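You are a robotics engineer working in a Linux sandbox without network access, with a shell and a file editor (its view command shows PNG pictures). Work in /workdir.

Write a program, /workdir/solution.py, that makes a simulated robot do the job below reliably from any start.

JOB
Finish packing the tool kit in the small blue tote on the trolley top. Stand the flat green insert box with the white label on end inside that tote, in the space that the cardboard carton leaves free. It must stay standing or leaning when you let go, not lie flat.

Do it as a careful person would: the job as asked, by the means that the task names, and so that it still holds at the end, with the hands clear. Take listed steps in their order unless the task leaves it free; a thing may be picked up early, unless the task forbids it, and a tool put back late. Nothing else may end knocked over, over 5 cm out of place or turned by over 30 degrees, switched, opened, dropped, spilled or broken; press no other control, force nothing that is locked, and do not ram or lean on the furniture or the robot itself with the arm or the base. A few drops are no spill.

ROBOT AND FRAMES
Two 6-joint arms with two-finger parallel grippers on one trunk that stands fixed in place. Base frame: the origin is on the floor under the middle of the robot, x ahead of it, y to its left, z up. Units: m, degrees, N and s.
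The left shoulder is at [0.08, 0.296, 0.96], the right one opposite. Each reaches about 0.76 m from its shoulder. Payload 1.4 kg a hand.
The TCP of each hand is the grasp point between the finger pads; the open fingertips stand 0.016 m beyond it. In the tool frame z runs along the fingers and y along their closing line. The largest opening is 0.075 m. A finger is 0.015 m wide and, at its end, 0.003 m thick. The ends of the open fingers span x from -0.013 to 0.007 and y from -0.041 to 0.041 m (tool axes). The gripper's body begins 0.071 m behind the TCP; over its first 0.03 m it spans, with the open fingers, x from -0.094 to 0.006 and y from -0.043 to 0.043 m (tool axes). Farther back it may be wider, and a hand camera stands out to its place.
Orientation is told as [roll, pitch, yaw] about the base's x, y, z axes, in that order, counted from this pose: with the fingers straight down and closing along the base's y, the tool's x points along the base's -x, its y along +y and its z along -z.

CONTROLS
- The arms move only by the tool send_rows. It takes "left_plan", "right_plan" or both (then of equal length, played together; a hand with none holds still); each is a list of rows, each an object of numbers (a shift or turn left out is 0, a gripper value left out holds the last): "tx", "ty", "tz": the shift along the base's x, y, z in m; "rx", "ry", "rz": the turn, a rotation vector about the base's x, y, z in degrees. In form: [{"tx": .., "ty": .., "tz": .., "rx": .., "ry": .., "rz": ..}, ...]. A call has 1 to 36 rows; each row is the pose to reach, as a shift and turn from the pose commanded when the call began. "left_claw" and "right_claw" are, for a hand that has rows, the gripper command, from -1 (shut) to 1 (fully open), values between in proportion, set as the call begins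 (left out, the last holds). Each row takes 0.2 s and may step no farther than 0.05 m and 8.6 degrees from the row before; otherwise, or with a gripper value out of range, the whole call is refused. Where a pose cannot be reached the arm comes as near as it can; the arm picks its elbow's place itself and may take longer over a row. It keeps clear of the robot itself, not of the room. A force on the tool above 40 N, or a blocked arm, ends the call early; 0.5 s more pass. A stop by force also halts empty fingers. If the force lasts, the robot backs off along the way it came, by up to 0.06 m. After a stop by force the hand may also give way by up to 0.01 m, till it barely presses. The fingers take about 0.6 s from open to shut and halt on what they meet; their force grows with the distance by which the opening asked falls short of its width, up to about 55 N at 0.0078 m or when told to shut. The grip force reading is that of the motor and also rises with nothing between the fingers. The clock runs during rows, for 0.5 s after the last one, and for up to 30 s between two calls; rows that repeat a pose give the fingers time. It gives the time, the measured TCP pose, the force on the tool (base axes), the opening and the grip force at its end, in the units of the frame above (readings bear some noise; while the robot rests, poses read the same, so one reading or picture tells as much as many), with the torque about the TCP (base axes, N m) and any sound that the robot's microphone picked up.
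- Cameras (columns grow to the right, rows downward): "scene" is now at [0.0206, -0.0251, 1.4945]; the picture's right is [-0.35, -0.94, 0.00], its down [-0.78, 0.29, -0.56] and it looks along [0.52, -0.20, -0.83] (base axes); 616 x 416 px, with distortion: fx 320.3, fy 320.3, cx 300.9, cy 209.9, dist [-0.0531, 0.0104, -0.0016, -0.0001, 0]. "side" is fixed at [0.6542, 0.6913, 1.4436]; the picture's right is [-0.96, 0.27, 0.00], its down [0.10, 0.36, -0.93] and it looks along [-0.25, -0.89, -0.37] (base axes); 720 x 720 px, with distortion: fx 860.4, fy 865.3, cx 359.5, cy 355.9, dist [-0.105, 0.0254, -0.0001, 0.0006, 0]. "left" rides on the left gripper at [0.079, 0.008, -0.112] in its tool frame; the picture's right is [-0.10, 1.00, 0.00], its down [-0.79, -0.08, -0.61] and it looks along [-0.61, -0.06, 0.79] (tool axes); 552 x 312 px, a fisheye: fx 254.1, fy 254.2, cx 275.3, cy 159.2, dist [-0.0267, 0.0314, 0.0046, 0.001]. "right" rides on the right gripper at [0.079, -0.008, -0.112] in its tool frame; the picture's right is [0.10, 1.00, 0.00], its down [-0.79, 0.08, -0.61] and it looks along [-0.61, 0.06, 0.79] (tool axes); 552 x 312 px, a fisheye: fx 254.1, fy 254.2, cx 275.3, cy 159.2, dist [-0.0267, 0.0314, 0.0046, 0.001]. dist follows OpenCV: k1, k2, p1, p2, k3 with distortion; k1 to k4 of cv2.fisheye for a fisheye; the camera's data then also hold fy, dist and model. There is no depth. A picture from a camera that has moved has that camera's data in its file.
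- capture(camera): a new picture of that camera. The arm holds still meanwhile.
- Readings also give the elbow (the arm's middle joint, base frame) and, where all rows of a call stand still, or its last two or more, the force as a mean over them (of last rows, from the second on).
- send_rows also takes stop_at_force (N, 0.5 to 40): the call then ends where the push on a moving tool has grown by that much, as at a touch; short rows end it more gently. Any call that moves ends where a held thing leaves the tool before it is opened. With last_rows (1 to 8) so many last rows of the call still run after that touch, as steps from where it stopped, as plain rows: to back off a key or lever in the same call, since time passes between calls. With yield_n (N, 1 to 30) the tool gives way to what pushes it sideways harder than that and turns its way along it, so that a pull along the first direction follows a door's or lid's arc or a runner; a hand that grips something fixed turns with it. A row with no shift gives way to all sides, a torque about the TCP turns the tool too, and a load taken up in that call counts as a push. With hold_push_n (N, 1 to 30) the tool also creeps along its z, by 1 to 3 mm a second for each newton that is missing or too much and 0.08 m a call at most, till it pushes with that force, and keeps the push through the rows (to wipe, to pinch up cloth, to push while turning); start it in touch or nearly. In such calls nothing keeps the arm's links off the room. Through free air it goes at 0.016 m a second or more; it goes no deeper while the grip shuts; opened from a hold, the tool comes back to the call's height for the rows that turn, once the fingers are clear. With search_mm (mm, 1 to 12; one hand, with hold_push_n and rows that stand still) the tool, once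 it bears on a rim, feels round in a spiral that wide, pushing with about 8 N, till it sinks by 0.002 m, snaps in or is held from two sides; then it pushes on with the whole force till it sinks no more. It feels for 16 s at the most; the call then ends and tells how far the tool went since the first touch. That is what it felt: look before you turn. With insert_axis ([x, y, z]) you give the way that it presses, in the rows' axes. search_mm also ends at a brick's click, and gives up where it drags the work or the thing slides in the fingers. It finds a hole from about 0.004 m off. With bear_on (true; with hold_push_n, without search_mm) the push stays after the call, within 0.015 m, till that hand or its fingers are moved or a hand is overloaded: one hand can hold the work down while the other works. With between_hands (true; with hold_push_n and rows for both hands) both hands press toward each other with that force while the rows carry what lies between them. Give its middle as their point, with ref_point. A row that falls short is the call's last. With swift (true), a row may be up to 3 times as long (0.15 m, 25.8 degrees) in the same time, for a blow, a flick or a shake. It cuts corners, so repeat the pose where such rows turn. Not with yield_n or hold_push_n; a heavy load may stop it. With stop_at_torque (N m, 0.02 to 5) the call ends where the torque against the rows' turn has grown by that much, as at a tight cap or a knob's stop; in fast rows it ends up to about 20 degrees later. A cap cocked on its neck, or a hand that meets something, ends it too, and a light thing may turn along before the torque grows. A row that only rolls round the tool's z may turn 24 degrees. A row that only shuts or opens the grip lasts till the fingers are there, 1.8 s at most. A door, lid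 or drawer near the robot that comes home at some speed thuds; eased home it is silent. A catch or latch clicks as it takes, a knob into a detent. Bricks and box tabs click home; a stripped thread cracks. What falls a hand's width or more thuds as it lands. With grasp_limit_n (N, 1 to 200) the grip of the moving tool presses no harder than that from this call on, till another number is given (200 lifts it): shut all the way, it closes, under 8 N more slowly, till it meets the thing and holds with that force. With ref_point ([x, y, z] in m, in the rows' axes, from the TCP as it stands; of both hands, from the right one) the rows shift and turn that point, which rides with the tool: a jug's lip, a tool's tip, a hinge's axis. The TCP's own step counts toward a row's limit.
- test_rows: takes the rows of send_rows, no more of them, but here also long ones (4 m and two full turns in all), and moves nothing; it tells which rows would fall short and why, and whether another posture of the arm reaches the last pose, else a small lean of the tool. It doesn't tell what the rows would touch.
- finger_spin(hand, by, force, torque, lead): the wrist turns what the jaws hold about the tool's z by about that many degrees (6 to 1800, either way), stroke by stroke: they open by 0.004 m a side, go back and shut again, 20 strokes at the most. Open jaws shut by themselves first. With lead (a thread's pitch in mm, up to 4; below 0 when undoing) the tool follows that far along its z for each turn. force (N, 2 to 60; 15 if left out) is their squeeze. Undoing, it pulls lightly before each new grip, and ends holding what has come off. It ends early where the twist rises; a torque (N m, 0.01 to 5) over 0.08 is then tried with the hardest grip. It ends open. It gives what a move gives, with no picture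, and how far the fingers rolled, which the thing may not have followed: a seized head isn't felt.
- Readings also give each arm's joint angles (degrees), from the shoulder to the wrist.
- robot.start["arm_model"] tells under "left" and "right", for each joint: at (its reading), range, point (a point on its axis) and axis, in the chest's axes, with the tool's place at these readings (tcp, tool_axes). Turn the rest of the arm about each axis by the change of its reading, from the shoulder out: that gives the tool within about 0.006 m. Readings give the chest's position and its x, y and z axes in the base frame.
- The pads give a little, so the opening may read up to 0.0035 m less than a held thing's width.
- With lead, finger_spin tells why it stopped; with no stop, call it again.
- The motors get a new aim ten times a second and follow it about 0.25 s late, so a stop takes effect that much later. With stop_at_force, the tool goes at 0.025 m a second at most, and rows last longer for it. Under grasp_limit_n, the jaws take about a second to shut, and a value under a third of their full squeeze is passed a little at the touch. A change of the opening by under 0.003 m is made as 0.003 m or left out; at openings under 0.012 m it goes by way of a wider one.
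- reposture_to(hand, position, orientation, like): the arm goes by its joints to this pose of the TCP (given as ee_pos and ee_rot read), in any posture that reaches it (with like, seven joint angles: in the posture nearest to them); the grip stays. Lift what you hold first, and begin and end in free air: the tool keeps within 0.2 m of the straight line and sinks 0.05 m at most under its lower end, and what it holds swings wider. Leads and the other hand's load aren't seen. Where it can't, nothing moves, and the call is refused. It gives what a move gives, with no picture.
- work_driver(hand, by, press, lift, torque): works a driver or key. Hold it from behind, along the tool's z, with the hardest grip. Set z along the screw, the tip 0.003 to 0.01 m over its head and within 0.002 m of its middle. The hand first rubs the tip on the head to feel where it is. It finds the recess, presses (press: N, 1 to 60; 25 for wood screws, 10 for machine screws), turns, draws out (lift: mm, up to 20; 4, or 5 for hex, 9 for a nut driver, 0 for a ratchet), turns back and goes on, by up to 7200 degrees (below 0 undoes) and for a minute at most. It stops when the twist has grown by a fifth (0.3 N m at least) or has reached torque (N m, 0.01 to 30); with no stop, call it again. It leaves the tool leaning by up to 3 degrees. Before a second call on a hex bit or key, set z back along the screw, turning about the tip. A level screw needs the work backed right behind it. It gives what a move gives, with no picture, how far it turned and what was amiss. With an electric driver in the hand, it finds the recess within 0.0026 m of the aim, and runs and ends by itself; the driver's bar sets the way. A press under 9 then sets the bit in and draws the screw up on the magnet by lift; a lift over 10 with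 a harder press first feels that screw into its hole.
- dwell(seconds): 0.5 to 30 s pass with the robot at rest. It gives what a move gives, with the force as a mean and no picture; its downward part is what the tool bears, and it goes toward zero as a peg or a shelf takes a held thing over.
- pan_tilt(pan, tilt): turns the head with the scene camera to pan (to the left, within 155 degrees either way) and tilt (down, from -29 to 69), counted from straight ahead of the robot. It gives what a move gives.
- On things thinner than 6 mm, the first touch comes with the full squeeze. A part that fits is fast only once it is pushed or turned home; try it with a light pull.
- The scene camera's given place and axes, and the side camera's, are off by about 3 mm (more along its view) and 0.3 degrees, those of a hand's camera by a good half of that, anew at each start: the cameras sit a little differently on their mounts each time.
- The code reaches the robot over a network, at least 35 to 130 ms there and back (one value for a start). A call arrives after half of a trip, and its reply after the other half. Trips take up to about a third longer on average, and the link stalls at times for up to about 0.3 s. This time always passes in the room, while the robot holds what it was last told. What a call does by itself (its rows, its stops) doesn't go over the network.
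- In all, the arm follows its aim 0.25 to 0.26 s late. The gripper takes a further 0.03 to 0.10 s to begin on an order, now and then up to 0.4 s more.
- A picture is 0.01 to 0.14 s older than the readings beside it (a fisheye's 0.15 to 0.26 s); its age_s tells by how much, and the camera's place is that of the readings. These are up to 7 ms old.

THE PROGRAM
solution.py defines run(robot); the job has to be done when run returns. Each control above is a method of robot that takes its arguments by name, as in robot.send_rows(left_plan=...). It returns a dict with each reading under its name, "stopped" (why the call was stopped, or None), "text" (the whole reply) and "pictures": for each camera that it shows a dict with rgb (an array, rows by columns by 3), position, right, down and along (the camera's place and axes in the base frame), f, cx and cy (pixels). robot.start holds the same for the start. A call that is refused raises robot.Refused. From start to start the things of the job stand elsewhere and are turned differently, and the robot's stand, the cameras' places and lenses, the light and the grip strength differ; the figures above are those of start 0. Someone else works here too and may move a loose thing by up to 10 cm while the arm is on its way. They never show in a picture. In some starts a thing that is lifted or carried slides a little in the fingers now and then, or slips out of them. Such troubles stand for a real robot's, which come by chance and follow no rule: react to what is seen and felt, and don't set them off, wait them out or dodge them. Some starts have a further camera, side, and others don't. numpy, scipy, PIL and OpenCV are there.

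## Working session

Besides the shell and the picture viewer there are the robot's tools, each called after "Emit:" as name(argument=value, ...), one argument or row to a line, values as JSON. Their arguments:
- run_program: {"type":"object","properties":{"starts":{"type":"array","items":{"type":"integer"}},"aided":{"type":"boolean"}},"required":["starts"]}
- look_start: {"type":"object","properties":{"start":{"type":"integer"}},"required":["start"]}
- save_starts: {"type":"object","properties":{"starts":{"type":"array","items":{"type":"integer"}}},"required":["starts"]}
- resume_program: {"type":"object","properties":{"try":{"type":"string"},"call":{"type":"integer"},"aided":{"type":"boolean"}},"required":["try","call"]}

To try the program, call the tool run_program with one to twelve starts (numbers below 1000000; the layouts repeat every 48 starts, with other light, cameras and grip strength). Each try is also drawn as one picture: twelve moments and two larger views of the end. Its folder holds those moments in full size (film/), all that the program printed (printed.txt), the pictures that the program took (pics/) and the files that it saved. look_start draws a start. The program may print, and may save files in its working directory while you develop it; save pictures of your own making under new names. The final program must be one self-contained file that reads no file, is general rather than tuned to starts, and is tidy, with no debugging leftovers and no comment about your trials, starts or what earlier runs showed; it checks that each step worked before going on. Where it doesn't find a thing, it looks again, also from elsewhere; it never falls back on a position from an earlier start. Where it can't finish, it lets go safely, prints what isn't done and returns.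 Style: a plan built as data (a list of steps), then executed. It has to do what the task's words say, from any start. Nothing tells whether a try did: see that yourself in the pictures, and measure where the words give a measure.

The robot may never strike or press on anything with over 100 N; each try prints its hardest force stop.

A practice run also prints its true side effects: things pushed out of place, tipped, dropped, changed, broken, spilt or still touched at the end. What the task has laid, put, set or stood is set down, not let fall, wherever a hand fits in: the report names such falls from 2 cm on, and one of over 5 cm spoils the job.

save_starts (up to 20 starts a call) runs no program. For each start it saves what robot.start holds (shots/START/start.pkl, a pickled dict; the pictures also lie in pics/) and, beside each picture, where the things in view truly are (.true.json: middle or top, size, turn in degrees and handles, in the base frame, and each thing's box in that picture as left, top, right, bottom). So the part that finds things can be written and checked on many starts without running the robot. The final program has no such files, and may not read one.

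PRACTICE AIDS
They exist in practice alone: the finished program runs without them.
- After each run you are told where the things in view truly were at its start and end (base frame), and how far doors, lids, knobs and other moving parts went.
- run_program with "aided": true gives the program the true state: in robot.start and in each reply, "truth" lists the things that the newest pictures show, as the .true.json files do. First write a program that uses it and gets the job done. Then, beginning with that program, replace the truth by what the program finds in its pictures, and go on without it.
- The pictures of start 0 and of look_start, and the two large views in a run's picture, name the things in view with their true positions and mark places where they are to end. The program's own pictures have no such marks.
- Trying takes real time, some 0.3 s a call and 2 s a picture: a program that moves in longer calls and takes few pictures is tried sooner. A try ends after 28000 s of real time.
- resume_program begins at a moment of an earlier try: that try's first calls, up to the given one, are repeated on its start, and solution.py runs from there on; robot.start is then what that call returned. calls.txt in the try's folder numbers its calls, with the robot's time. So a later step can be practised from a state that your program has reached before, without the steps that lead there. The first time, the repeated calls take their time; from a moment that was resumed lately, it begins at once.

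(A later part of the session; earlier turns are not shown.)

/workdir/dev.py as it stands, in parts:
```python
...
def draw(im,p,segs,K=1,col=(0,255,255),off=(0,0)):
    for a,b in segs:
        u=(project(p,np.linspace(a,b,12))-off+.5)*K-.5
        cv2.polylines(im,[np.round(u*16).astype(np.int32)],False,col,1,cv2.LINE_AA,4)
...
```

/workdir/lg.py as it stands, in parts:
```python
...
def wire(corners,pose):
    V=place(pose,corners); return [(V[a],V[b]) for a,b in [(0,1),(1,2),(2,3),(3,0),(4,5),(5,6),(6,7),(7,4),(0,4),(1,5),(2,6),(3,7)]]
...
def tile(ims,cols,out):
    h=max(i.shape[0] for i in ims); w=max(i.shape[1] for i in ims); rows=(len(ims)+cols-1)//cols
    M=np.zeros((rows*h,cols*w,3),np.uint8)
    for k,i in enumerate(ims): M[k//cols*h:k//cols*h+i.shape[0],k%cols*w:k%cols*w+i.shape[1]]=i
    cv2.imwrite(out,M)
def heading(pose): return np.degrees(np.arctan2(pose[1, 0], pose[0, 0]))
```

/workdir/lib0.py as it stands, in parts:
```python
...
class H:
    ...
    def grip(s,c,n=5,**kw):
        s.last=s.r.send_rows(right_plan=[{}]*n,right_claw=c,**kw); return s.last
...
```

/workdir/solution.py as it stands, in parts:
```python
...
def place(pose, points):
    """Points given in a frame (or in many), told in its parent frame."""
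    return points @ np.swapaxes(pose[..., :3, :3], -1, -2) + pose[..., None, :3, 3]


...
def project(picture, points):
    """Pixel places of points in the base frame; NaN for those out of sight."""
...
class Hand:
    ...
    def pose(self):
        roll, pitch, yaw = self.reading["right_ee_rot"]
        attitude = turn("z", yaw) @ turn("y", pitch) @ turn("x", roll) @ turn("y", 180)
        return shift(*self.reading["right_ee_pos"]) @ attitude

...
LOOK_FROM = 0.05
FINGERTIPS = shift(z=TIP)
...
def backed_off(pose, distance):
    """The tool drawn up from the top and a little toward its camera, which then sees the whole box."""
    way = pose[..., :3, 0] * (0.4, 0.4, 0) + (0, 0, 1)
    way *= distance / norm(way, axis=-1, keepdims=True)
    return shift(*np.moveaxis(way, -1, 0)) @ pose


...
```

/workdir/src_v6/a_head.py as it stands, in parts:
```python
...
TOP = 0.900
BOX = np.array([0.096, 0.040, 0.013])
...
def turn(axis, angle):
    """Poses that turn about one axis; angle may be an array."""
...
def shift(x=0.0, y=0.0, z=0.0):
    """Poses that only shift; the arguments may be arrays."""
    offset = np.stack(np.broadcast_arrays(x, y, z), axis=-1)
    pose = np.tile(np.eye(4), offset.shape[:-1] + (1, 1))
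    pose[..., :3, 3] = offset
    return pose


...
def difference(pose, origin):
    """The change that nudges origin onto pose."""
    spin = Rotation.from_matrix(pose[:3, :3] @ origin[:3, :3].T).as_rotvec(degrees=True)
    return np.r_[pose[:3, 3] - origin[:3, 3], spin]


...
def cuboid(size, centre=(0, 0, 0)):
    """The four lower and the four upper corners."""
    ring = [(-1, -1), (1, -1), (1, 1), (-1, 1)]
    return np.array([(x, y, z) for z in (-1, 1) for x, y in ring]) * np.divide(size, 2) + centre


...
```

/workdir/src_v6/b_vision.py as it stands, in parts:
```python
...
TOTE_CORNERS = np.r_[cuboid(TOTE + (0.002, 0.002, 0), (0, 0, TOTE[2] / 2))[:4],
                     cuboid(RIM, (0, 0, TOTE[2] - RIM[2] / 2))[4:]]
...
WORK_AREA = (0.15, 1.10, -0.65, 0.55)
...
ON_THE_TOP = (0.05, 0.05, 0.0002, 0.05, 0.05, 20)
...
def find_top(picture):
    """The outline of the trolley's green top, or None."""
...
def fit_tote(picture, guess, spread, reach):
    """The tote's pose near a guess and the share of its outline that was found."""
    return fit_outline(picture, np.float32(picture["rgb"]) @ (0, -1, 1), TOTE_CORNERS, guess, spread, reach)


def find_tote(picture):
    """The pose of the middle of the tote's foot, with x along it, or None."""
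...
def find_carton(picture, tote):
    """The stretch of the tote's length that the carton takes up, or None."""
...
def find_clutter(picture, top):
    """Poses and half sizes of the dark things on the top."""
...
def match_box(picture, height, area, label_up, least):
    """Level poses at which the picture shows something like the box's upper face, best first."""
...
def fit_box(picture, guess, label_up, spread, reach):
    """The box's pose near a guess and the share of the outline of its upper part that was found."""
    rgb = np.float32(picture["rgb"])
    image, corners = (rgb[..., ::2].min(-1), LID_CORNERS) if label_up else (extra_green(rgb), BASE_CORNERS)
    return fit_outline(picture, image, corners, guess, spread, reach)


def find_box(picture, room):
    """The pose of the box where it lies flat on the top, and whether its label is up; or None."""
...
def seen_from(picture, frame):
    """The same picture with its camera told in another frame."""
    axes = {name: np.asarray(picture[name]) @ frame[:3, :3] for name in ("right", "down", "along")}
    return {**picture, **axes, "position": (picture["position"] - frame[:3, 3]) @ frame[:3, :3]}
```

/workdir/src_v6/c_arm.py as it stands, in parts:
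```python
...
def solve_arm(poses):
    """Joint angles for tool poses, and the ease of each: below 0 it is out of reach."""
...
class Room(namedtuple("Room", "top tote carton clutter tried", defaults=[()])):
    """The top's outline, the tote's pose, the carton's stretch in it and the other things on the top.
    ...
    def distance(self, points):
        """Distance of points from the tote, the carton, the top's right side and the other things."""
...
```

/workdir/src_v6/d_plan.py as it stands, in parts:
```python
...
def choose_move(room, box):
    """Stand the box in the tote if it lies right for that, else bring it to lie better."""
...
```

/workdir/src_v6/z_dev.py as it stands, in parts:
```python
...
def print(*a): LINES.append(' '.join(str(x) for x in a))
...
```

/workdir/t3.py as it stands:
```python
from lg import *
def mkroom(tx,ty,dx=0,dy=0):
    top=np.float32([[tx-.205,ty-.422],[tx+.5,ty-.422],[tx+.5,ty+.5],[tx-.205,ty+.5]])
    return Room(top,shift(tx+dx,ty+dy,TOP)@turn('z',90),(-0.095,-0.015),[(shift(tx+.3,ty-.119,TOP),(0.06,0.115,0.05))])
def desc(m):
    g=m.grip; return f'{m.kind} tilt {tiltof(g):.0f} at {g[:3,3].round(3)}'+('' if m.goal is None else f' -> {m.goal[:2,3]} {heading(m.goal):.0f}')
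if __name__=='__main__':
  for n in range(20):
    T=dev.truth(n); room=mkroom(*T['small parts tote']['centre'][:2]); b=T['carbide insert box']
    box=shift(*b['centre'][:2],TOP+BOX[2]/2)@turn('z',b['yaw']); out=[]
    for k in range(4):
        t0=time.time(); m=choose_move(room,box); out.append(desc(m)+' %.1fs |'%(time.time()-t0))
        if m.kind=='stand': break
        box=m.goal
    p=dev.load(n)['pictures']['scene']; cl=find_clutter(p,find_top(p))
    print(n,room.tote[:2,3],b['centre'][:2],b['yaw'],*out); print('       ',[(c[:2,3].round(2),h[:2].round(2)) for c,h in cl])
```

Emit:
run_program(
  starts=[44,45,46,47,4823,4817,4811,4807,4802,4819,4814,4808],
)

```text
start 44: the program ran to its end; ended at 77 s after 54 calls; force stops 0; side effects: none; picture: runs/031_start44/film.png
truly, at the start (base frame, m): carbide insert box middle [0.602, -0.393, 0.906], turned 177.0 degrees; small parts tote middle [0.55, -0.081, 0.95], turned -90.0 degrees; circlips carton middle [0.55, -0.136, 0.925], turned -90.0 degrees; hand tap middle [0.429, -0.198, 0.526], turned 60.0 degrees; ring gauge middle [0.45, 0.285, 0.528], turned -90.0 degrees; steel bush middle [0.5, -0.305, 0.54], turned -90.0 degrees; flange nut middle [0.43, 0.085, 0.528], turned -90.0 degrees; hand tap middle [0.498, 0.153, 0.524], turned 40.0 degrees
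truly, at the end (base frame, m): carbide insert box middle [0.595, -0.041, 0.953], turned 2.0 degrees; small parts tote middle [0.55, -0.081, 0.95], turned -90.0 degrees; ring gauge middle [0.45, 0.285, 0.528], turned -90.0 degrees; flange nut middle [0.43, 0.085, 0.528], turned -90.0 degrees; hand tap middle [0.498, 0.153, 0.524], turned 40.0 degrees; circlips carton middle [0.55, -0.136, 0.925], turned -90.0 degrees
The job is done: the insert box stands on end in the tote.

start 45: the program ran to its end; ended at 75 s after 50 calls; force stops 0; side effects: none; picture: runs/031_start45/film.png
truly, at the start (base frame, m): carbide insert box middle [0.437, -0.208, 0.906], turned -36.0 degrees; small parts tote middle [0.5, -0.031, 0.95], turned -90.0 degrees; circlips carton middle [0.5, -0.086, 0.925], turned -90.0 degrees; twist drill middle [0.806, -0.185, 0.94], turned -104.0 degrees; gauge case middle [0.8, -0.15, 0.917], turned -90.0 degrees; drawing middle [0.712, 0.31, 0.9], its own corners [[0.542, 0.247, 0.9], [0.829, 0.171, 0.901], [0.882, 0.374, 0.9], [0.595, 0.45, 0.899]], 100% lying open
truly, at the end (base frame, m): carbide insert box middle [0.546, 0.026, 0.953], turned 180.0 degrees; small parts tote middle [0.5, -0.031, 0.95], turned -90.0 degrees; circlips carton middle [0.5, -0.086, 0.925], turned -90.0 degrees; drawing middle [0.712, 0.31, 0.9], its own corners [[0.542, 0.247, 0.9], [0.829, 0.171, 0.901], [0.882, 0.374, 0.9], [0.595, 0.45, 0.899]], 100% lying open
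Trouble: could not carry the box to a free place: the box is not in the fingers
The job is done: the insert box stands on end in the tote.

start 46: the program ran to its end; ended at 93 s after 65 calls; force stops 0; side effects: none; picture: runs/031_start46/film.png
truly, at the start (base frame, m): carbide insert box middle [0.539, -0.38, 0.906], turned 71.0 degrees; small parts tote middle [0.55, -0.031, 0.95], turned -90.0 degrees; circlips carton middle [0.55, -0.086, 0.925], turned -90.0 degrees; hand tap middle [0.429, -0.148, 0.526], turned 60.0 degrees; flange nut middle [0.43, 0.135, 0.528], turned -90.0 degrees; steel bush middle [0.5, -0.255, 0.54], turned -90.0 degrees; ring gauge middle [0.45, 0.335, 0.528], turned -90.0 degrees; hand tap middle [0.498, 0.203, 0.524], turned 40.0 degrees
truly, at the end (base frame, m): carbide insert box middle [0.596, 0.021, 0.953], turned 0.0 degrees; small parts tote middle [0.55, -0.031, 0.95], turned -90.0 degrees; flange nut middle [0.43, 0.135, 0.528], turned -90.0 degrees; ring gauge middle [0.45, 0.335, 0.528], turned -90.0 degrees; circlips carton middle [0.55, -0.086, 0.925], turned -90.0 degrees; hand tap middle [0.498, 0.203, 0.524], turned 40.0 degrees
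The job is done: the insert box stands on end in the tote.

start 47: the program ran to its end; ended at 111 s after 72 calls; force stops 0; side effects: none; picture: runs/031_start47/film.png
truly, at the start (base frame, m): carbide insert box middle [0.491, -0.332, 0.906], turned -44.0 degrees; small parts tote middle [0.6, -0.081, 0.95], turned -90.0 degrees; circlips carton middle [0.6, -0.136, 0.925], turned -90.0 degrees; ring gauge middle [0.5, 0.285, 0.528], turned -90.0 degrees; hand tap middle [0.479, -0.198, 0.526], turned 60.0 degrees; steel bush middle [0.55, -0.305, 0.54], turned -90.0 degrees
truly, at the end (base frame, m): carbide insert box middle [0.644, -0.044, 0.953], turned -179.0 degrees; small parts tote middle [0.6, -0.081, 0.95], turned -90.0 degrees; ring gauge middle [0.5, 0.285, 0.528], turned -90.0 degrees
Trouble: could not find it with the hand's camera: the box is not where it was
The job is done: the insert box stands on end in the tote.

start 4823: the program ran to its end; ended at 153 s after 109 calls; force stops 0; side effects: none; picture: runs/031_start4823/film.png
truly, at the start (base frame, m): carbide insert box middle [0.693, -0.316, 0.906], turned 60.0 degrees; small parts tote middle [0.6, -0.031, 0.95], turned -90.0 degrees; circlips carton middle [0.6, -0.086, 0.925], turned -90.0 degrees; ring gauge middle [0.5, 0.335, 0.528], turned -90.0 degrees; steel bush middle [0.55, -0.255, 0.54], turned -90.0 degrees; hand tap middle [0.479, -0.148, 0.526], turned 60.0 degrees; flange nut middle [0.48, 0.135, 0.528], turned -90.0 degrees
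truly, at the end (base frame, m): carbide insert box middle [0.643, 0.012, 0.952], turned -177.0 degrees; small parts tote middle [0.6, -0.031, 0.95], turned -90.0 degrees; ring gauge middle [0.5, 0.335, 0.528], turned -90.0 degrees; flange nut middle [0.48, 0.135, 0.528], turned -90.0 degrees
Trouble: could not find it with the hand's camera: the box is not where it was
The job is done: the insert box stands on end in the tote.

start 4817: the program ran to its end; ended at 147 s after 71 calls; force stops 0; side effects: none; picture: runs/031_start4817/film.png
truly, at the start (base frame, m): carbide insert box middle [0.668, -0.201, 0.906], turned 115.0 degrees; small parts tote middle [0.55, -0.031, 0.95], turned -90.0 degrees; circlips carton middle [0.55, -0.086, 0.925], turned -90.0 degrees; hand tap middle [0.429, -0.148, 0.526], turned 60.0 degrees; ring gauge middle [0.45, 0.335, 0.528], turned -90.0 degrees; flange nut middle [0.43, 0.135, 0.528], turned -90.0 degrees; steel bush middle [0.5, -0.255, 0.54], turned -90.0 degrees; hand tap middle [0.498, 0.203, 0.524], turned 40.0 degrees
truly, at the end (base frame, m): carbide insert box middle [0.691, -0.131, 0.906], turned 113.0 degrees; small parts tote middle [0.55, -0.031, 0.95], turned -90.0 degrees; circlips carton middle [0.55, -0.086, 0.925], turned -90.0 degrees; gauge case middle [0.85, -0.15, 0.917], turned -90.0 degrees; twist drill middle [0.856, -0.185, 0.94], turned -104.0 degrees; ring gauge middle [0.45, 0.335, 0.528], turned -90.0 degrees; flange nut middle [0.43, 0.135, 0.528], turned -90.0 degrees; hand tap middle [0.498, 0.203, 0.524], turned 40.0 degrees
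Trouble: could not close in on it: the box is not where it was
Trouble: could not find the box and a move for it: the box is not to be seen lying on the top
Trouble: could not find it with the hand's camera: the box is not where it was
Trouble: could not find the box and a move for it: the box is not to be seen lying on the top
Trouble: could not find the box and a move for it: the box is not to be seen lying on the top
Not done: the insert box is not seen standing in the tote.

start 4811: the program ran to its end; ended at 121 s after 81 calls; force stops 0; side effects: none; picture: runs/031_start4811/film.png
truly, at the start (base frame, m): carbide insert box middle [0.528, -0.18, 0.906], turned -178.0 degrees; small parts tote middle [0.5, -0.031, 0.95], turned -90.0 degrees; circlips carton middle [0.5, -0.086, 0.925], turned -90.0 degrees; twist drill middle [0.806, -0.185, 0.94], turned -104.0 degrees; gauge case middle [0.8, -0.15, 0.917], turned -90.0 degrees
truly, at the end (base frame, m): carbide insert box middle [0.545, 0.013, 0.953], turned -1.0 degrees; small parts tote middle [0.5, -0.031, 0.95], turned -90.0 degrees; circlips carton middle [0.5, -0.086, 0.925], turned -90.0 degrees
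The job is done: the insert box stands on end in the tote.

start 4807: the program ran to its end; ended at 72 s after 48 calls; force stops 0; side effects: none; picture: runs/031_start4807/film.png
truly, at the start (base frame, m): carbide insert box middle [0.482, -0.243, 0.906], turned 155.0 degrees; small parts tote middle [0.6, -0.081, 0.95], turned -90.0 degrees; circlips carton middle [0.6, -0.136, 0.925], turned -90.0 degrees; ring gauge middle [0.5, 0.285, 0.528], turned -90.0 degrees; hand tap middle [0.479, -0.198, 0.526], turned 60.0 degrees; steel bush middle [0.55, -0.305, 0.54], turned -90.0 degrees
truly, at the end (base frame, m): carbide insert box middle [0.643, -0.042, 0.952], turned 0.0 degrees; small parts tote middle [0.6, -0.081, 0.95], turned -90.0 degrees; ring gauge middle [0.5, 0.285, 0.528], turned -90.0 degrees
The job is done: the insert box stands on end in the tote.

start 4802: the program ran to its end; ended at 83 s after 53 calls; force stops 0; side effects: none; picture: runs/031_start4802/film.png
truly, at the start (base frame, m): carbide insert box middle [0.585, -0.386, 0.906], turned 178.0 degrees; small parts tote middle [0.6, -0.031, 0.95], turned -90.0 degrees; circlips carton middle [0.6, -0.086, 0.925], turned -90.0 degrees; ring gauge middle [0.5, 0.335, 0.528], turned -90.0 degrees; steel bush middle [0.55, -0.255, 0.54], turned -90.0 degrees; hand tap middle [0.479, -0.148, 0.526], turned 60.0 degrees; flange nut middle [0.48, 0.135, 0.528], turned -90.0 degrees; hand tap middle [0.548, 0.203, 0.524], turned 40.0 degrees
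truly, at the end (base frame, m): carbide insert box middle [0.645, 0.012, 0.953], turned 3.0 degrees; small parts tote middle [0.6, -0.031, 0.95], turned -90.0 degrees; ring gauge middle [0.5, 0.335, 0.528], turned -90.0 degrees; flange nut middle [0.48, 0.135, 0.528], turned -90.0 degrees; hand tap middle [0.548, 0.203, 0.524], turned 40.0 degrees
The job is done: the insert box stands on end in the tote.

start 4819: the program ran to its end; ended at 84 s after 62 calls; force stops 0; side effects: none; picture: runs/031_start4819/film.png
truly, at the start (base frame, m): carbide insert box middle [0.575, -0.402, 0.906], turned 131.0 degrees; small parts tote middle [0.6, -0.081, 0.95], turned -90.0 degrees; circlips carton middle [0.6, -0.136, 0.925], turned -90.0 degrees; ring gauge middle [0.5, 0.285, 0.528], turned -90.0 degrees; hand tap middle [0.479, -0.198, 0.526], turned 60.0 degrees; steel bush middle [0.55, -0.305, 0.54], turned -90.0 degrees
truly, at the end (base frame, m): carbide insert box middle [0.648, -0.035, 0.953], turned 0.0 degrees; small parts tote middle [0.601, -0.081, 0.95], turned -90.0 degrees; ring gauge middle [0.5, 0.285, 0.528], turned -90.0 degrees
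The job is done: the insert box stands on end in the tote.

start 4814: the program ran to its end; ended at 208 s after 140 calls; force stops 0; side effects: none; picture: runs/031_start4814/film.png
truly, at the start (base frame, m): carbide insert box middle [0.549, -0.353, 0.906], turned 14.0 degrees; small parts tote middle [0.55, -0.031, 0.95], turned -90.0 degrees; circlips carton middle [0.55, -0.086, 0.925], turned -90.0 degrees; hand tap middle [0.429, -0.148, 0.526], turned 60.0 degrees; ring gauge middle [0.45, 0.335, 0.528], turned -90.0 degrees; flange nut middle [0.43, 0.135, 0.528], turned -90.0 degrees; steel bush middle [0.5, -0.255, 0.54], turned -90.0 degrees; hand tap middle [0.498, 0.203, 0.524], turned 40.0 degrees
truly, at the end (base frame, m): carbide insert box middle [0.595, 0.018, 0.953], turned 0.0 degrees; small parts tote middle [0.55, -0.031, 0.95], turned -90.0 degrees; ring gauge middle [0.45, 0.335, 0.528], turned -90.0 degrees; flange nut middle [0.43, 0.135, 0.528], turned -90.0 degrees; hand tap middle [0.498, 0.203, 0.524], turned 40.0 degrees; circlips carton middle [0.55, -0.086, 0.925], turned -90.0 degrees
Trouble: could not tip it upright over the tote: stopped in row 7 (right hand): the held thing left the tool; the commanded pose is now the measured one
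Trouble: could not tip it upright over the tote: stopped in row 5 (right hand): the held thing left the tool; the commanded pose is now the measured one
Trouble: could not tip it upright over the tote: stopped in row 5 (right hand): the held thing left the tool; the commanded pose is now the measured one
The job is done: the insert box stands on end in the tote.

start 4808: the program ran to its end; ended at 98 s after 61 calls; force stops 0; side effects: none; picture: runs/031_start4808/film.png
truly, at the start (base frame, m): carbide insert box middle [0.666, -0.35, 0.906], turned 37.0 degrees; small parts tote middle [0.55, -0.081, 0.95], turned -90.0 degrees; circlips carton middle [0.55, -0.136, 0.925], turned -90.0 degrees; hand tap middle [0.429, -0.198, 0.526], turned 60.0 degrees; ring gauge middle [0.45, 0.285, 0.528], turned -90.0 degrees; steel bush middle [0.5, -0.305, 0.54], turned -90.0 degrees; flange nut middle [0.43, 0.085, 0.528], turned -90.0 degrees; hand tap middle [0.498, 0.153, 0.524], turned 40.0 degrees
truly, at the end (base frame, m): carbide insert box middle [0.596, -0.034, 0.953], turned 180.0 degrees; small parts tote middle [0.55, -0.081, 0.95], turned -90.0 degrees; ring gauge middle [0.45, 0.285, 0.528], turned -90.0 degrees; flange nut middle [0.43, 0.085, 0.528], turned -90.0 degrees; hand tap middle [0.498, 0.153, 0.524], turned 40.0 degrees; circlips carton middle [0.55, -0.136, 0.925], turned -90.0 degrees
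Trouble: could not close in on it: the box is not where it was
The job is done: the insert box stands on end in the tote.
```

View /workdir/runs/031_start4817/film.png

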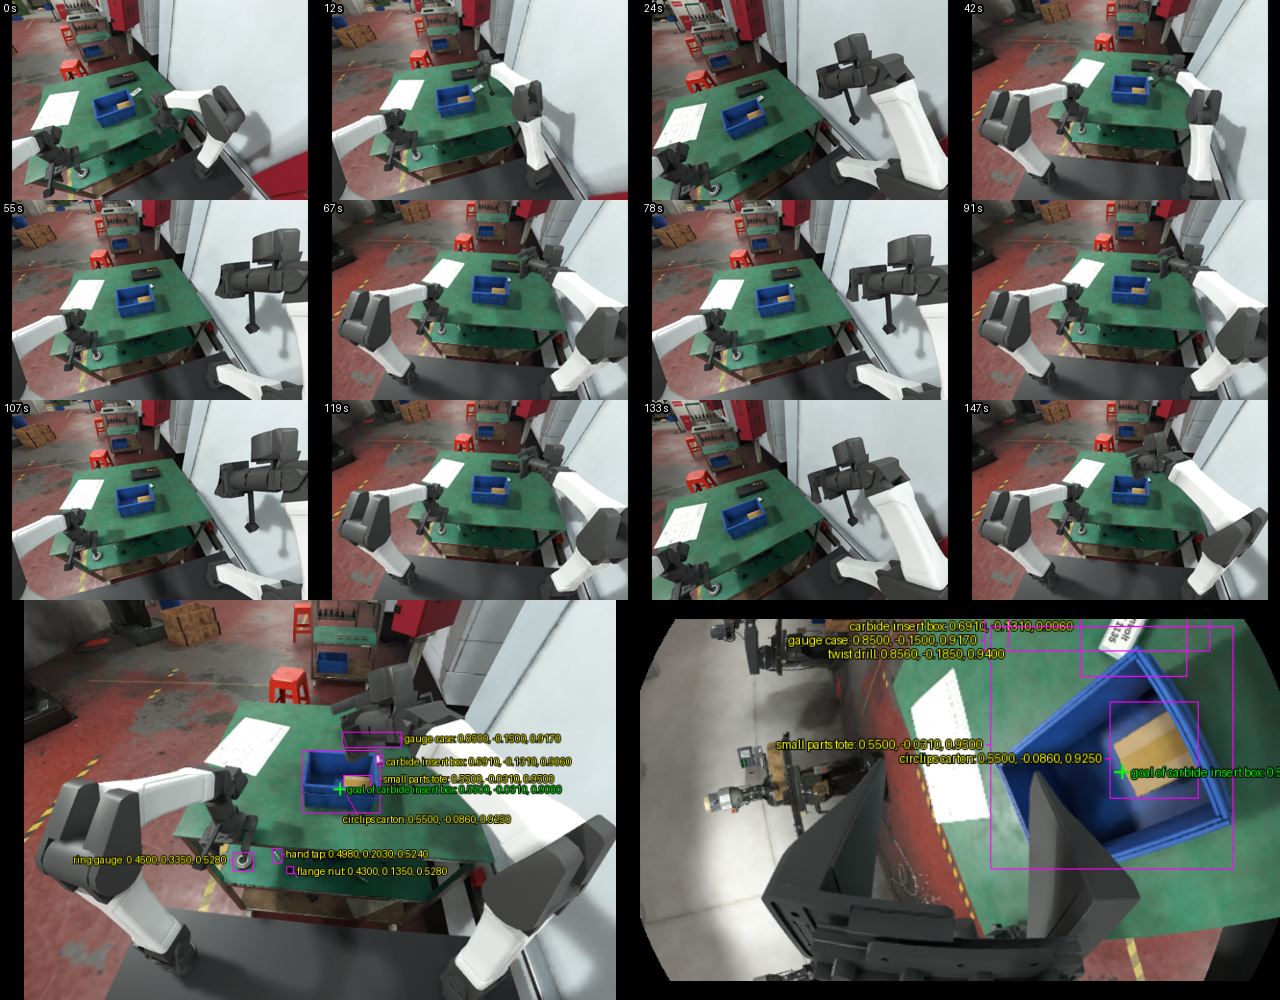

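```bash
cd /workdir; ls runs/031_start4817/pics | grep png | tr '\n' ' '; cat runs/031_start4817/calls.txt | tr '\n' ';'; cat runs/031_start4817/pics/008_right.json; cat dev.py | head -60
```

```text
000_left.png 000_right.png 000_scene.png 000_side.png 005_scene.png 008_right.png 011_right.png 016_scene.png 018_scene.png 020_scene.png 023_right.png 026_right.png 028_right.png 036_scene.png 038_scene.png 040_scene.png 043_right.png 045_right.png 049_scene.png 051_scene.png 053_scene.png 056_right.png 059_right.png 064_scene.png 066_scene.png 068_scene.png 071_right.png 073_right.png 077_scene.png 079_scene.png 081_scene.png 083_right.png 086_right.png 1 1.4 s send_rows;2 4.3 s send_rows;3 5.5 s pan_tilt;4 5.6 s capture;5 11.6 s send_rows;6 11.7 s capture;7 13.3 s send_rows;8 14.0 s send_rows;9 14.1 s capture;10 15.5 s send_rows;11 19.9 s send_rows;12 20.9 s pan_tilt;13 21.0 s capture;14 23.7 s pan_tilt;15 23.7 s capture;16 26.6 s pan_tilt;17 26.6 s capture;18 33.3 s send_rows;19 33.4 s capture;20 42.0 s send_rows;21 42.0 s capture;22 43.6 s send_rows;23 43.7 s capture;24 44.8 s send_rows;25 46.5 s send_rows;26 47.9 s send_rows;27 53.5 s send_rows;28 54.7 s pan_tilt;29 54.8 s capture;30 57.4 s pan_tilt;31 57.5 s capture;32 60.4 s pan_tilt;33 60.4 s capture;34 67.0 s send_rows;35 67.0 s capture;36 70.7 s send_rows;37 70.7 s capture;38 77.2 s send_rows;39 78.5 s pan_tilt;40 78.5 s capture;41 81.2 s pan_tilt;42 81.2 s capture;43 84.2 s pan_tilt;44 84.2 s capture;45 90.8 s send_rows;46 90.9 s capture;47 99.0 s send_rows;48 99.0 s capture;49 100.8 s send_rows;50 105.5 s send_rows;51 106.8 s pan_tilt;52 106.8 s capture;53 109.5 s pan_tilt;54 109.5 s capture;55 112.5 s pan_tilt;56 112.5 s capture;57 119.1 s send_rows;58 119.2 s capture;59 122.8 s send_rows;60 122.9 s capture;61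 129.3 s send_rows;62 130.6 s pan_tilt;63 130.7 s capture;64 133.4 s pan_tilt;65 133.4 s capture;66 136.3 s pan_tilt;67 136.3 s capture;68 143.0 s send_rows;69 143.0 s capture;70 146.7 s send_rows;71 146.7 s capture;{"position": [0.5107, -0.2323, 1.0112], "right": [-0.231, 0.9703, -0.0718], "down": [0.1011, 0.0974, 0.9901], "along": [0.9677, 0.2215, -0.1206], "f": 254.1, "cx": 275.3, "cy": 159.2, "fy": 254.2, "dist": [-0.0267, 0.0314, 0.0046, 0.001], "model": "fisheye", "age_s": 0.24}import numpy as np, cv2, pickle, json, glob
from scipy.spatial.transform import Rotation as Rot
DOWN=np.diag([-1.,1.,-1.])
def toolR(rpy): return Rot.from_euler('xyz',rpy,degrees=True).as_matrix()@DOWN
def project(p,P):
    P=np.atleast_2d(P); R=np.array([p['right'],p['down'],p['along']],float)
    c=(P-np.array(p['position']))@R.T
    d=p['dist']
    if p['model']=='fisheye':
        r=np.hypot(c[:,0],c[:,1]); th=np.arctan2(r,c[:,2]); t2=th*th
        s=th*(1+t2*(d[0]+t2*(d[1]+t2*(d[2]+t2*d[3]))))/np.maximum(r,1e-9)
        x,y=c[:,0]*s,c[:,1]*s
    else:
        a,b=c[:,0]/c[:,2],c[:,1]/c[:,2]; r2=a*a+b*b
        k=1+r2*(d[0]+r2*(d[1]+r2*d[4]))
        x=a*k+2*d[2]*a*b+d[3]*(r2+2*a*a); y=b*k+d[2]*(r2+2*b*b)+2*d[3]*a*b
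    return np.c_[p['f']*x+p['cx'],p['fy']*y+p['cy']]
def load(n): return pickle.load(open(f'shots/{n}/start.pkl','rb'))
def truth(n):
    th={}
    for f in glob.glob(f'shots/{n}/pics/*.true.json'):
        for t in json.load(open(f))['things']: th[t['name']]=t
    return th
def cuboid(c,size,yaw):
    R=Rot.from_euler('z',yaw,degrees=True).as_matrix()
    V=np.array([[x,y,z] for z in(-.5,.5) for x,y in((-.5,-.5),(.5,-.5),(.5,.5),(-.5,.5))])*size@R.T+c
    return [(V[a],V[b]) for a,b in [(0,1),(1,2),(2,3),(3,0),(4,5),(5,6),(6,7),(7,4),(0,4),(1,5),(2,6),(3,7)]]
def draw(im,p,segs,K=1,col=(0,255,255),off=(0,0)):
    for a,b in segs:
        u=(project(p,np.linspace(a,b,12))-off+.5)*K-.5
        cv2.polylines(im,[np.round(u*16).astype(np.int32)],False,col,1,cv2.LINE_AA,4)
def big(p,K=2): return cv2.resize(p['rgb'][:,:,::-1].copy(),None,fx=K,fy=K,interpolation=cv2.INTER_CUBIC)
```

```bash
cd /workdir; python3 - <<'EOF'
from lg import *
ims=[]
for n in ['011_right','023_right','026_right','028_right','043_right','045_right','056_right','059_right']:
    im=cv2.imread(f'runs/031_start4817/pics/{n}.png'); cv2.putText(im,n,(5,20),0,0.6,(0,255,255),2); ims.append(im)
im=cv2.imread('runs/031_start4817/pics/016_scene.png')[110:266,170:446]; ims.append(cv2.resize(im,None,fx=2,fy=2,interpolation=cv2.INTER_CUBIC))
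tile(ims,3,'v_4817.png')
EOF
```

```text
(no output)
```

View /workdir/v_4817.png

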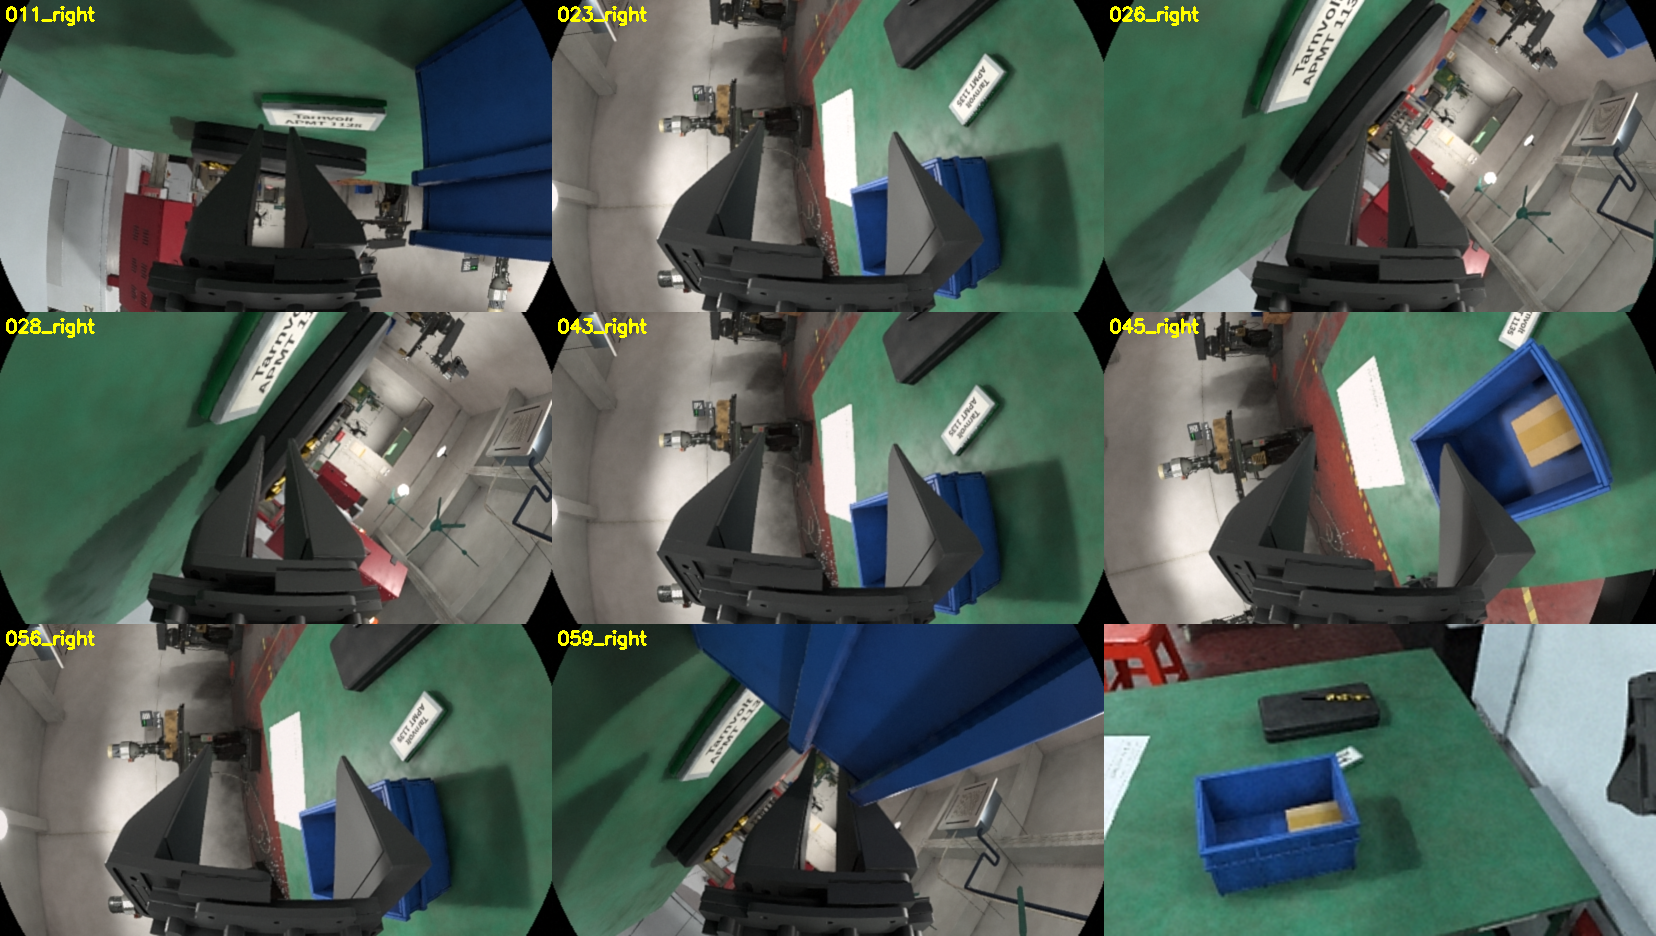

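```bash
cd /workdir; cat > t45.py <<'EOF'
from lg import *
import json
READING_ERROR = (0.012, 0.012, 0.012, 5, 5, 5)
def load(run,n):
    p=json.load(open(f'runs/{run}/pics/{n}.json')); p['rgb']=cv2.imread(f'runs/{run}/pics/{n}.png')[:,:,::-1].copy(); return p
if __name__=='__main__':
    run='031_start4817'
    ims=[]
    for sc,lk in (('020_scene','023_right'),('040_scene','043_right'),('053_scene','056_right'),('068_scene','071_right'),('081_scene','083_right')):
        s=load(run,sc); top,tote=find_top(s),find_tote(s); room=Room(top,tote,find_carton(s,tote),find_clutter(s,top))
        p=load(run,lk); t,share=fit_tote(p,tote,READING_ERROR,30)
        print(lk,'tote',tote[:3,3],'share %.2f'%share,difference(t,tote))
        for nm,q in (('raw',p),('corr',seen_from(p,t@inv(tote)))):
            f=find_box(q,room); print('   ',nm,f and (f[0][:3,3],heading(f[0])),[ (g[:2,3]) for g in match_box(q,TOP,WORK_AREA,True,0.5)][:3])
        im=dev.big(p,1); dev.draw(im,p,wire(TOTE_CORNERS,tote),1,(0,0,255)); dev.draw(im,p,wire(TOTE_CORNERS,t),1); dev.draw(im,p,wire(cuboid(BOX),shift(0.691,-0.131,0.9065)@turn('z',113)),1,(0,0,255)); ims.append(im)
    tile(ims,3,'v_4817b.png')
EOF
python3 t45.py
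```

```text
023_right tote [ 0.5485 -0.0261  0.9   ] share 0.72 [ 0.003  -0.0006  0.0014  0.6708  1.64   -0.6793]
    raw None [array([ 0.702, -0.154]), array([ 0.676, -0.018]), array([0.862, 0.184])]
    corr (array([ 0.7024, -0.1466,  0.9065]), np.float64(112.45239328942928)) [array([ 0.702, -0.15 ]), array([ 0.674, -0.014])]
043_right tote [ 0.5488 -0.026   0.9   ] share 0.69 [ 0.0014 -0.0004 -0.0001  0.5302  1.6532 -0.0129]
    raw None [array([ 0.69 , -0.134]), array([ 0.666, -0.032]), array([0.858, 0.186])]
    corr None [array([ 0.69, -0.13]), array([ 0.676, -0.018])]
056_right tote [ 0.5487 -0.0261  0.9   ] share 0.72 [ 0.0018  0.0004  0.0007  0.4876  1.7728 -0.3521]
    raw None [array([ 0.69 , -0.132]), array([ 0.674, -0.016])]
    corr (array([ 0.6904, -0.1261,  0.9065]), np.float64(112.52637723371807)) [array([ 0.69, -0.13]), array([ 0.672, -0.012])]
071_right tote [ 0.5489 -0.0261  0.9   ] share 0.71 [ 0.0026 -0.     -0.0002  0.3597  1.2524 -0.367 ]
    raw None [array([ 0.69 , -0.134]), array([ 0.676, -0.016]), array([0.858, 0.184])]
    corr None [array([ 0.688, -0.13 ]), array([ 0.674, -0.012])]
083_right tote [ 0.5489 -0.0261  0.9   ] share 0.70 [ 0.0002 -0.0009  0.      0.3063  1.9392 -0.7621]
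    raw None [array([ 0.688, -0.136]), array([ 0.674, -0.018]), array([0.856, 0.178])]
    corr None [array([ 0.69, -0.13]), array([ 0.674, -0.012])]
```

View /workdir/v_4817b.png

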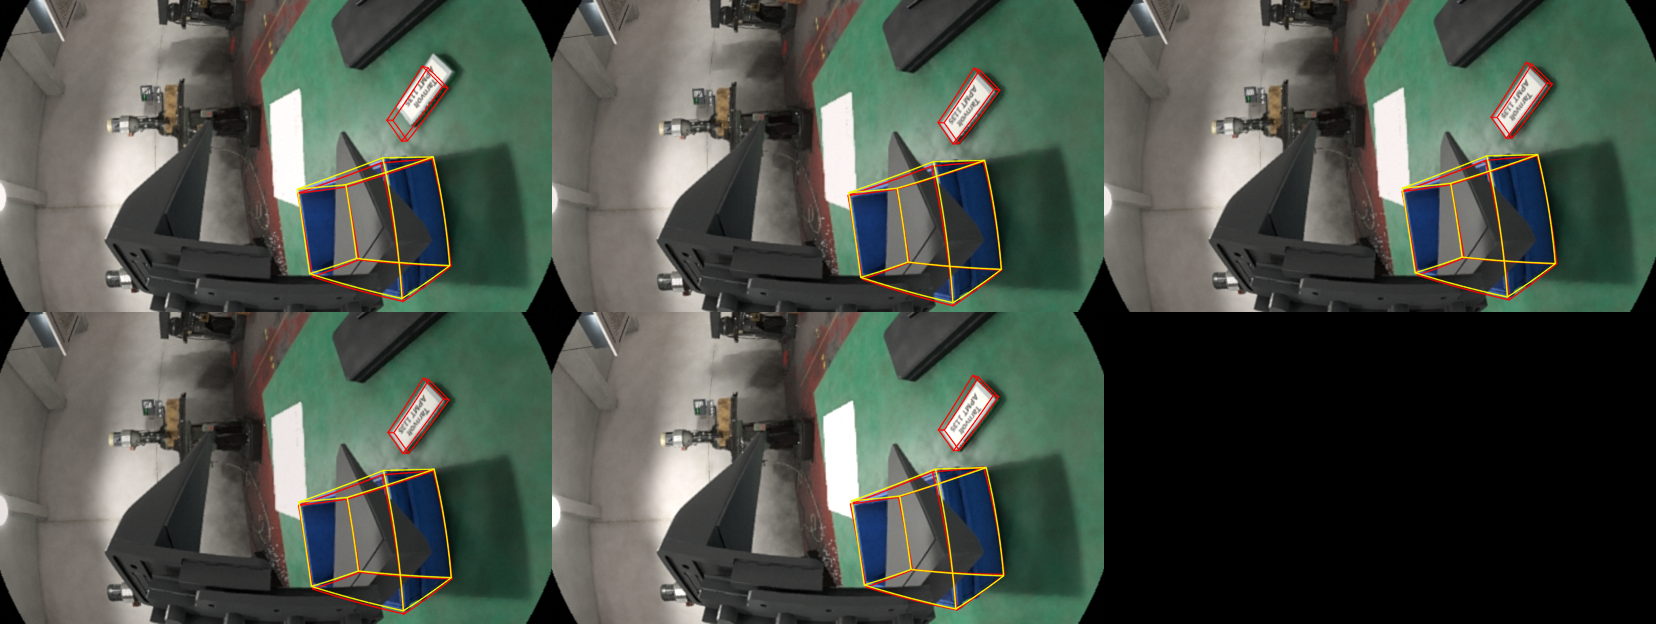

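```bash
cd /workdir; cat > t46.py <<'EOF'
from t45 import *
run='031_start4817'
for sc,lk in (('020_scene','023_right'),('040_scene','043_right'),('053_scene','056_right'),('068_scene','071_right'),('081_scene','083_right')):
    s=load(run,sc); top,tote=find_top(s),find_tote(s); room=Room(top,tote,find_carton(s,tote),find_clutter(s,top))
    p=load(run,lk); t,share=fit_tote(p,tote,READING_ERROR,30); q=seen_from(p,t@inv(tote))
    sc_=[l for l in np.arange(0.5,1,0.02) if next(match_box(q,TOP,WORK_AREA,True,l),None) is not None]
    g=next(match_box(q,TOP,WORK_AREA,True,0.5)); ray=np.linspace(g[:3,3],q['position'],200); reach=0.012*q['f']/norm(ray[-1]-ray[0])
    print(lk,'score %.2f'%max(sc_),'ray %.3f'%room.distance(ray).min(),'reach %.1f'%reach,'shares',[round(fit_box(q,g,True,sp,reach)[1],2) for sp in (ON_THE_TOP,(0.05,0.05,0.003,1,1,20),(0.02,0.02,0.008,4,4,10))], difference(fit_box(q,g,True,(0.02,0.02,0.008,4,4,10),reach)[0],g))
    f=find_box(q,room)
    if f:
        m=choose_move(room,f[0]); print('   ',m.kind,m.box[:2,3],m.goal[:2,3],m.grip[:3,3],m.grip[:3,2],solve_arm(m.box@m.grip))
EOF
python3 t46.py
```

```text
023_right score 0.86 ray 0.076 reach 8.8 shares [np.float64(0.64), np.float64(0.8), np.float64(1.0)] [ 0.0029  0.0071 -0.0087  0.1319  5.6877  5.9695]
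    drag [ 0.7024 -0.1466] [ 0.6317 -0.2173] [-0.0045  0.0134  0.0277] [ 0.28   -0.8404 -0.464 ] (array([ 2.2796, 57.2491, 54.5959, 11.991 , 56.4515, 47.2996]), np.float64(0.032420565397616785))
043_right score 0.80 ray 0.058 reach 8.7 shares [np.float64(0.58), np.float64(0.83), np.float64(1.0)] [ 0.0022  0.0091 -0.0105  0.2877  5.8014  6.6517]
056_right score 0.82 ray 0.058 reach 8.7 shares [np.float64(0.66), np.float64(0.77), np.float64(1.0)] [ 0.0028  0.009  -0.0098  0.1713  6.0819  6.629 ]
    drag [ 0.6904 -0.1261] [ 0.6522 -0.2185] [-0.006   0.0133  0.0272] [ 0.3765 -0.8329 -0.4056] (array([ 3.2403, 56.6876, 57.89  ,  6.9247, 50.9178, 42.532 ]), np.float64(0.03779458834826982))
071_right score 0.82 ray 0.057 reach 8.7 shares [np.float64(0.5), np.float64(0.7), np.float64(1.0)] [ 0.0042  0.0092 -0.0115 -0.0521  6.4337  6.4497]
083_right score 0.80 ray 0.058 reach 8.7 shares [np.float64(0.56), np.float64(0.73), np.float64(1.0)] [ 0.003   0.0098 -0.0112  0.1273  6.9311  7.0978]
```

```bash
cd /workdir; cmp solution.py final_v2.py && echo "solution = final_v2"; cat > t47.py <<'EOF'
from t45 import *
run='031_start4817'
def visible(pose,box,room):
    cam=place(pose,np.array([[0.079,-0.008,-0.112]]))[0]
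    ax=np.array([(0.10,1.0,0),(-0.79,0.08,-0.61),(-0.61,0.06,0.79)])@pose[:3,:3].T
    p=dict(position=cam,right=ax[0],down=ax[1],along=ax[2],f=254.1,fy=254.2,cx=275.3,cy=159.2,dist=[-0.0267,0.0314,0.0046,0.001],model='fisheye')
    return np.round(project(p,place(box,cuboid(BOX)[4:])))
for sc,lk,nt in (('020_scene','023_right',1),('053_scene','056_right',2)):
    s=load(run,sc); top,tote=find_top(s),find_tote(s); room=Room(top,tote,find_carton(s,tote),find_clutter(s,top),[np.eye(4)]*nt)
    p=load(run,lk); t,share=fit_tote(p,tote,READING_ERROR,30); q=seen_from(p,t@inv(tote))
    f=find_box(q,room)
    m=choose_move(room,f[0]); pose=m.box@m.grip
    print(m.kind,m.box[:2,3],m.goal[:2,3],'tips',(pose@FINGERTIPS)[:3,3],'z',pose[:3,2],'x',pose[:3,0],solve_arm(pose))
    print(visible(backed_off(pose,LOOK_FROM),m.box,room).tolist())
    print('clutter',[(c[0][:2,3],c[1]) for c in room.clutter])
EOF
python3 t47.py; cat t11.py
```

```text
solution = final_v2
hook [ 0.7024 -0.1466] [ 0.6742 -0.1183] tips [ 0.7519 -0.1961  0.9127] z [ 0.797   0.3866 -0.4641] x [-0.5626  0.7549 -0.3372] (array([ 0.0193, 63.6897, 46.3618, 10.1556, 67.2708, 54.9498]), np.float64(0.020743885803567286))
[[216.0, 92.0], [294.0, -46.0], [263.0, -82.0], [171.0, 101.0]]
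clutter [(array([ 0.845, -0.147]), array([0.067, 0.109, 0.05 ])), (array([ 1.024, -0.102]), array([0.258, 0.008, 0.05 ]))]
drag [ 0.6904 -0.1261] [ 0.6522 -0.2185] tips [ 0.6904 -0.1261  0.9272] z [ 0.6251  0.6668 -0.4056] x [-0.7769  0.4816 -0.4056] (array([ 3.2403, 56.6876, 57.89  ,  6.9247, 50.9178, 42.532 ]), np.float64(0.03779458834826982))
[[170.0, 149.0], [244.0, 49.0], [230.0, 28.0], [141.0, 151.0]]
clutter [(array([ 0.845, -0.147]), array([0.065, 0.109, 0.05 ])), (array([ 1.0227, -0.104 ]), array([0.256 , 0.0081, 0.05  ]))]
from t3 import *
rng=np.random.default_rng(int(sys.argv[1])); from collections import Counter
C=Counter()
for i in range(int(sys.argv[2])):
    tx,ty=rng.choice([.5,.55,.6]),rng.choice([-.031,-.081]); room=mkroom(tx,ty)
    while True:
        box=shift(rng.uniform(.36,.77),rng.uniform(-.5,-.12),TOP+BOX[2]/2)@turn('z',rng.uniform(0,180))
        if min(room.on_top(c) for c in place(box,cuboid(BOX))[:4])>0.0 and room.box_gap(box)>0.002 and np.abs(place(np.linalg.inv(room.tote),box[None,:3,3])[0,0])>0.1: break
    b0=box; out=[]; t0=time.time()
    for k in range(5):
        try: m=choose_move(room,box)
        except Trouble as e: out.append('FAIL'); break
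        out.append(m.kind)
        if m.kind=='stand': break
        box=m.goal
    C[' '.join(out)]+=1
    if out[-1]!='stand' or len(out)>3 or 'drag' in out: print(tx,ty,b0[:2,3],'%.0f'%heading(b0),'gap %.3f'%room.box_gap(b0),out,'%.1fs'%(time.time()-t0))
print(C)
```

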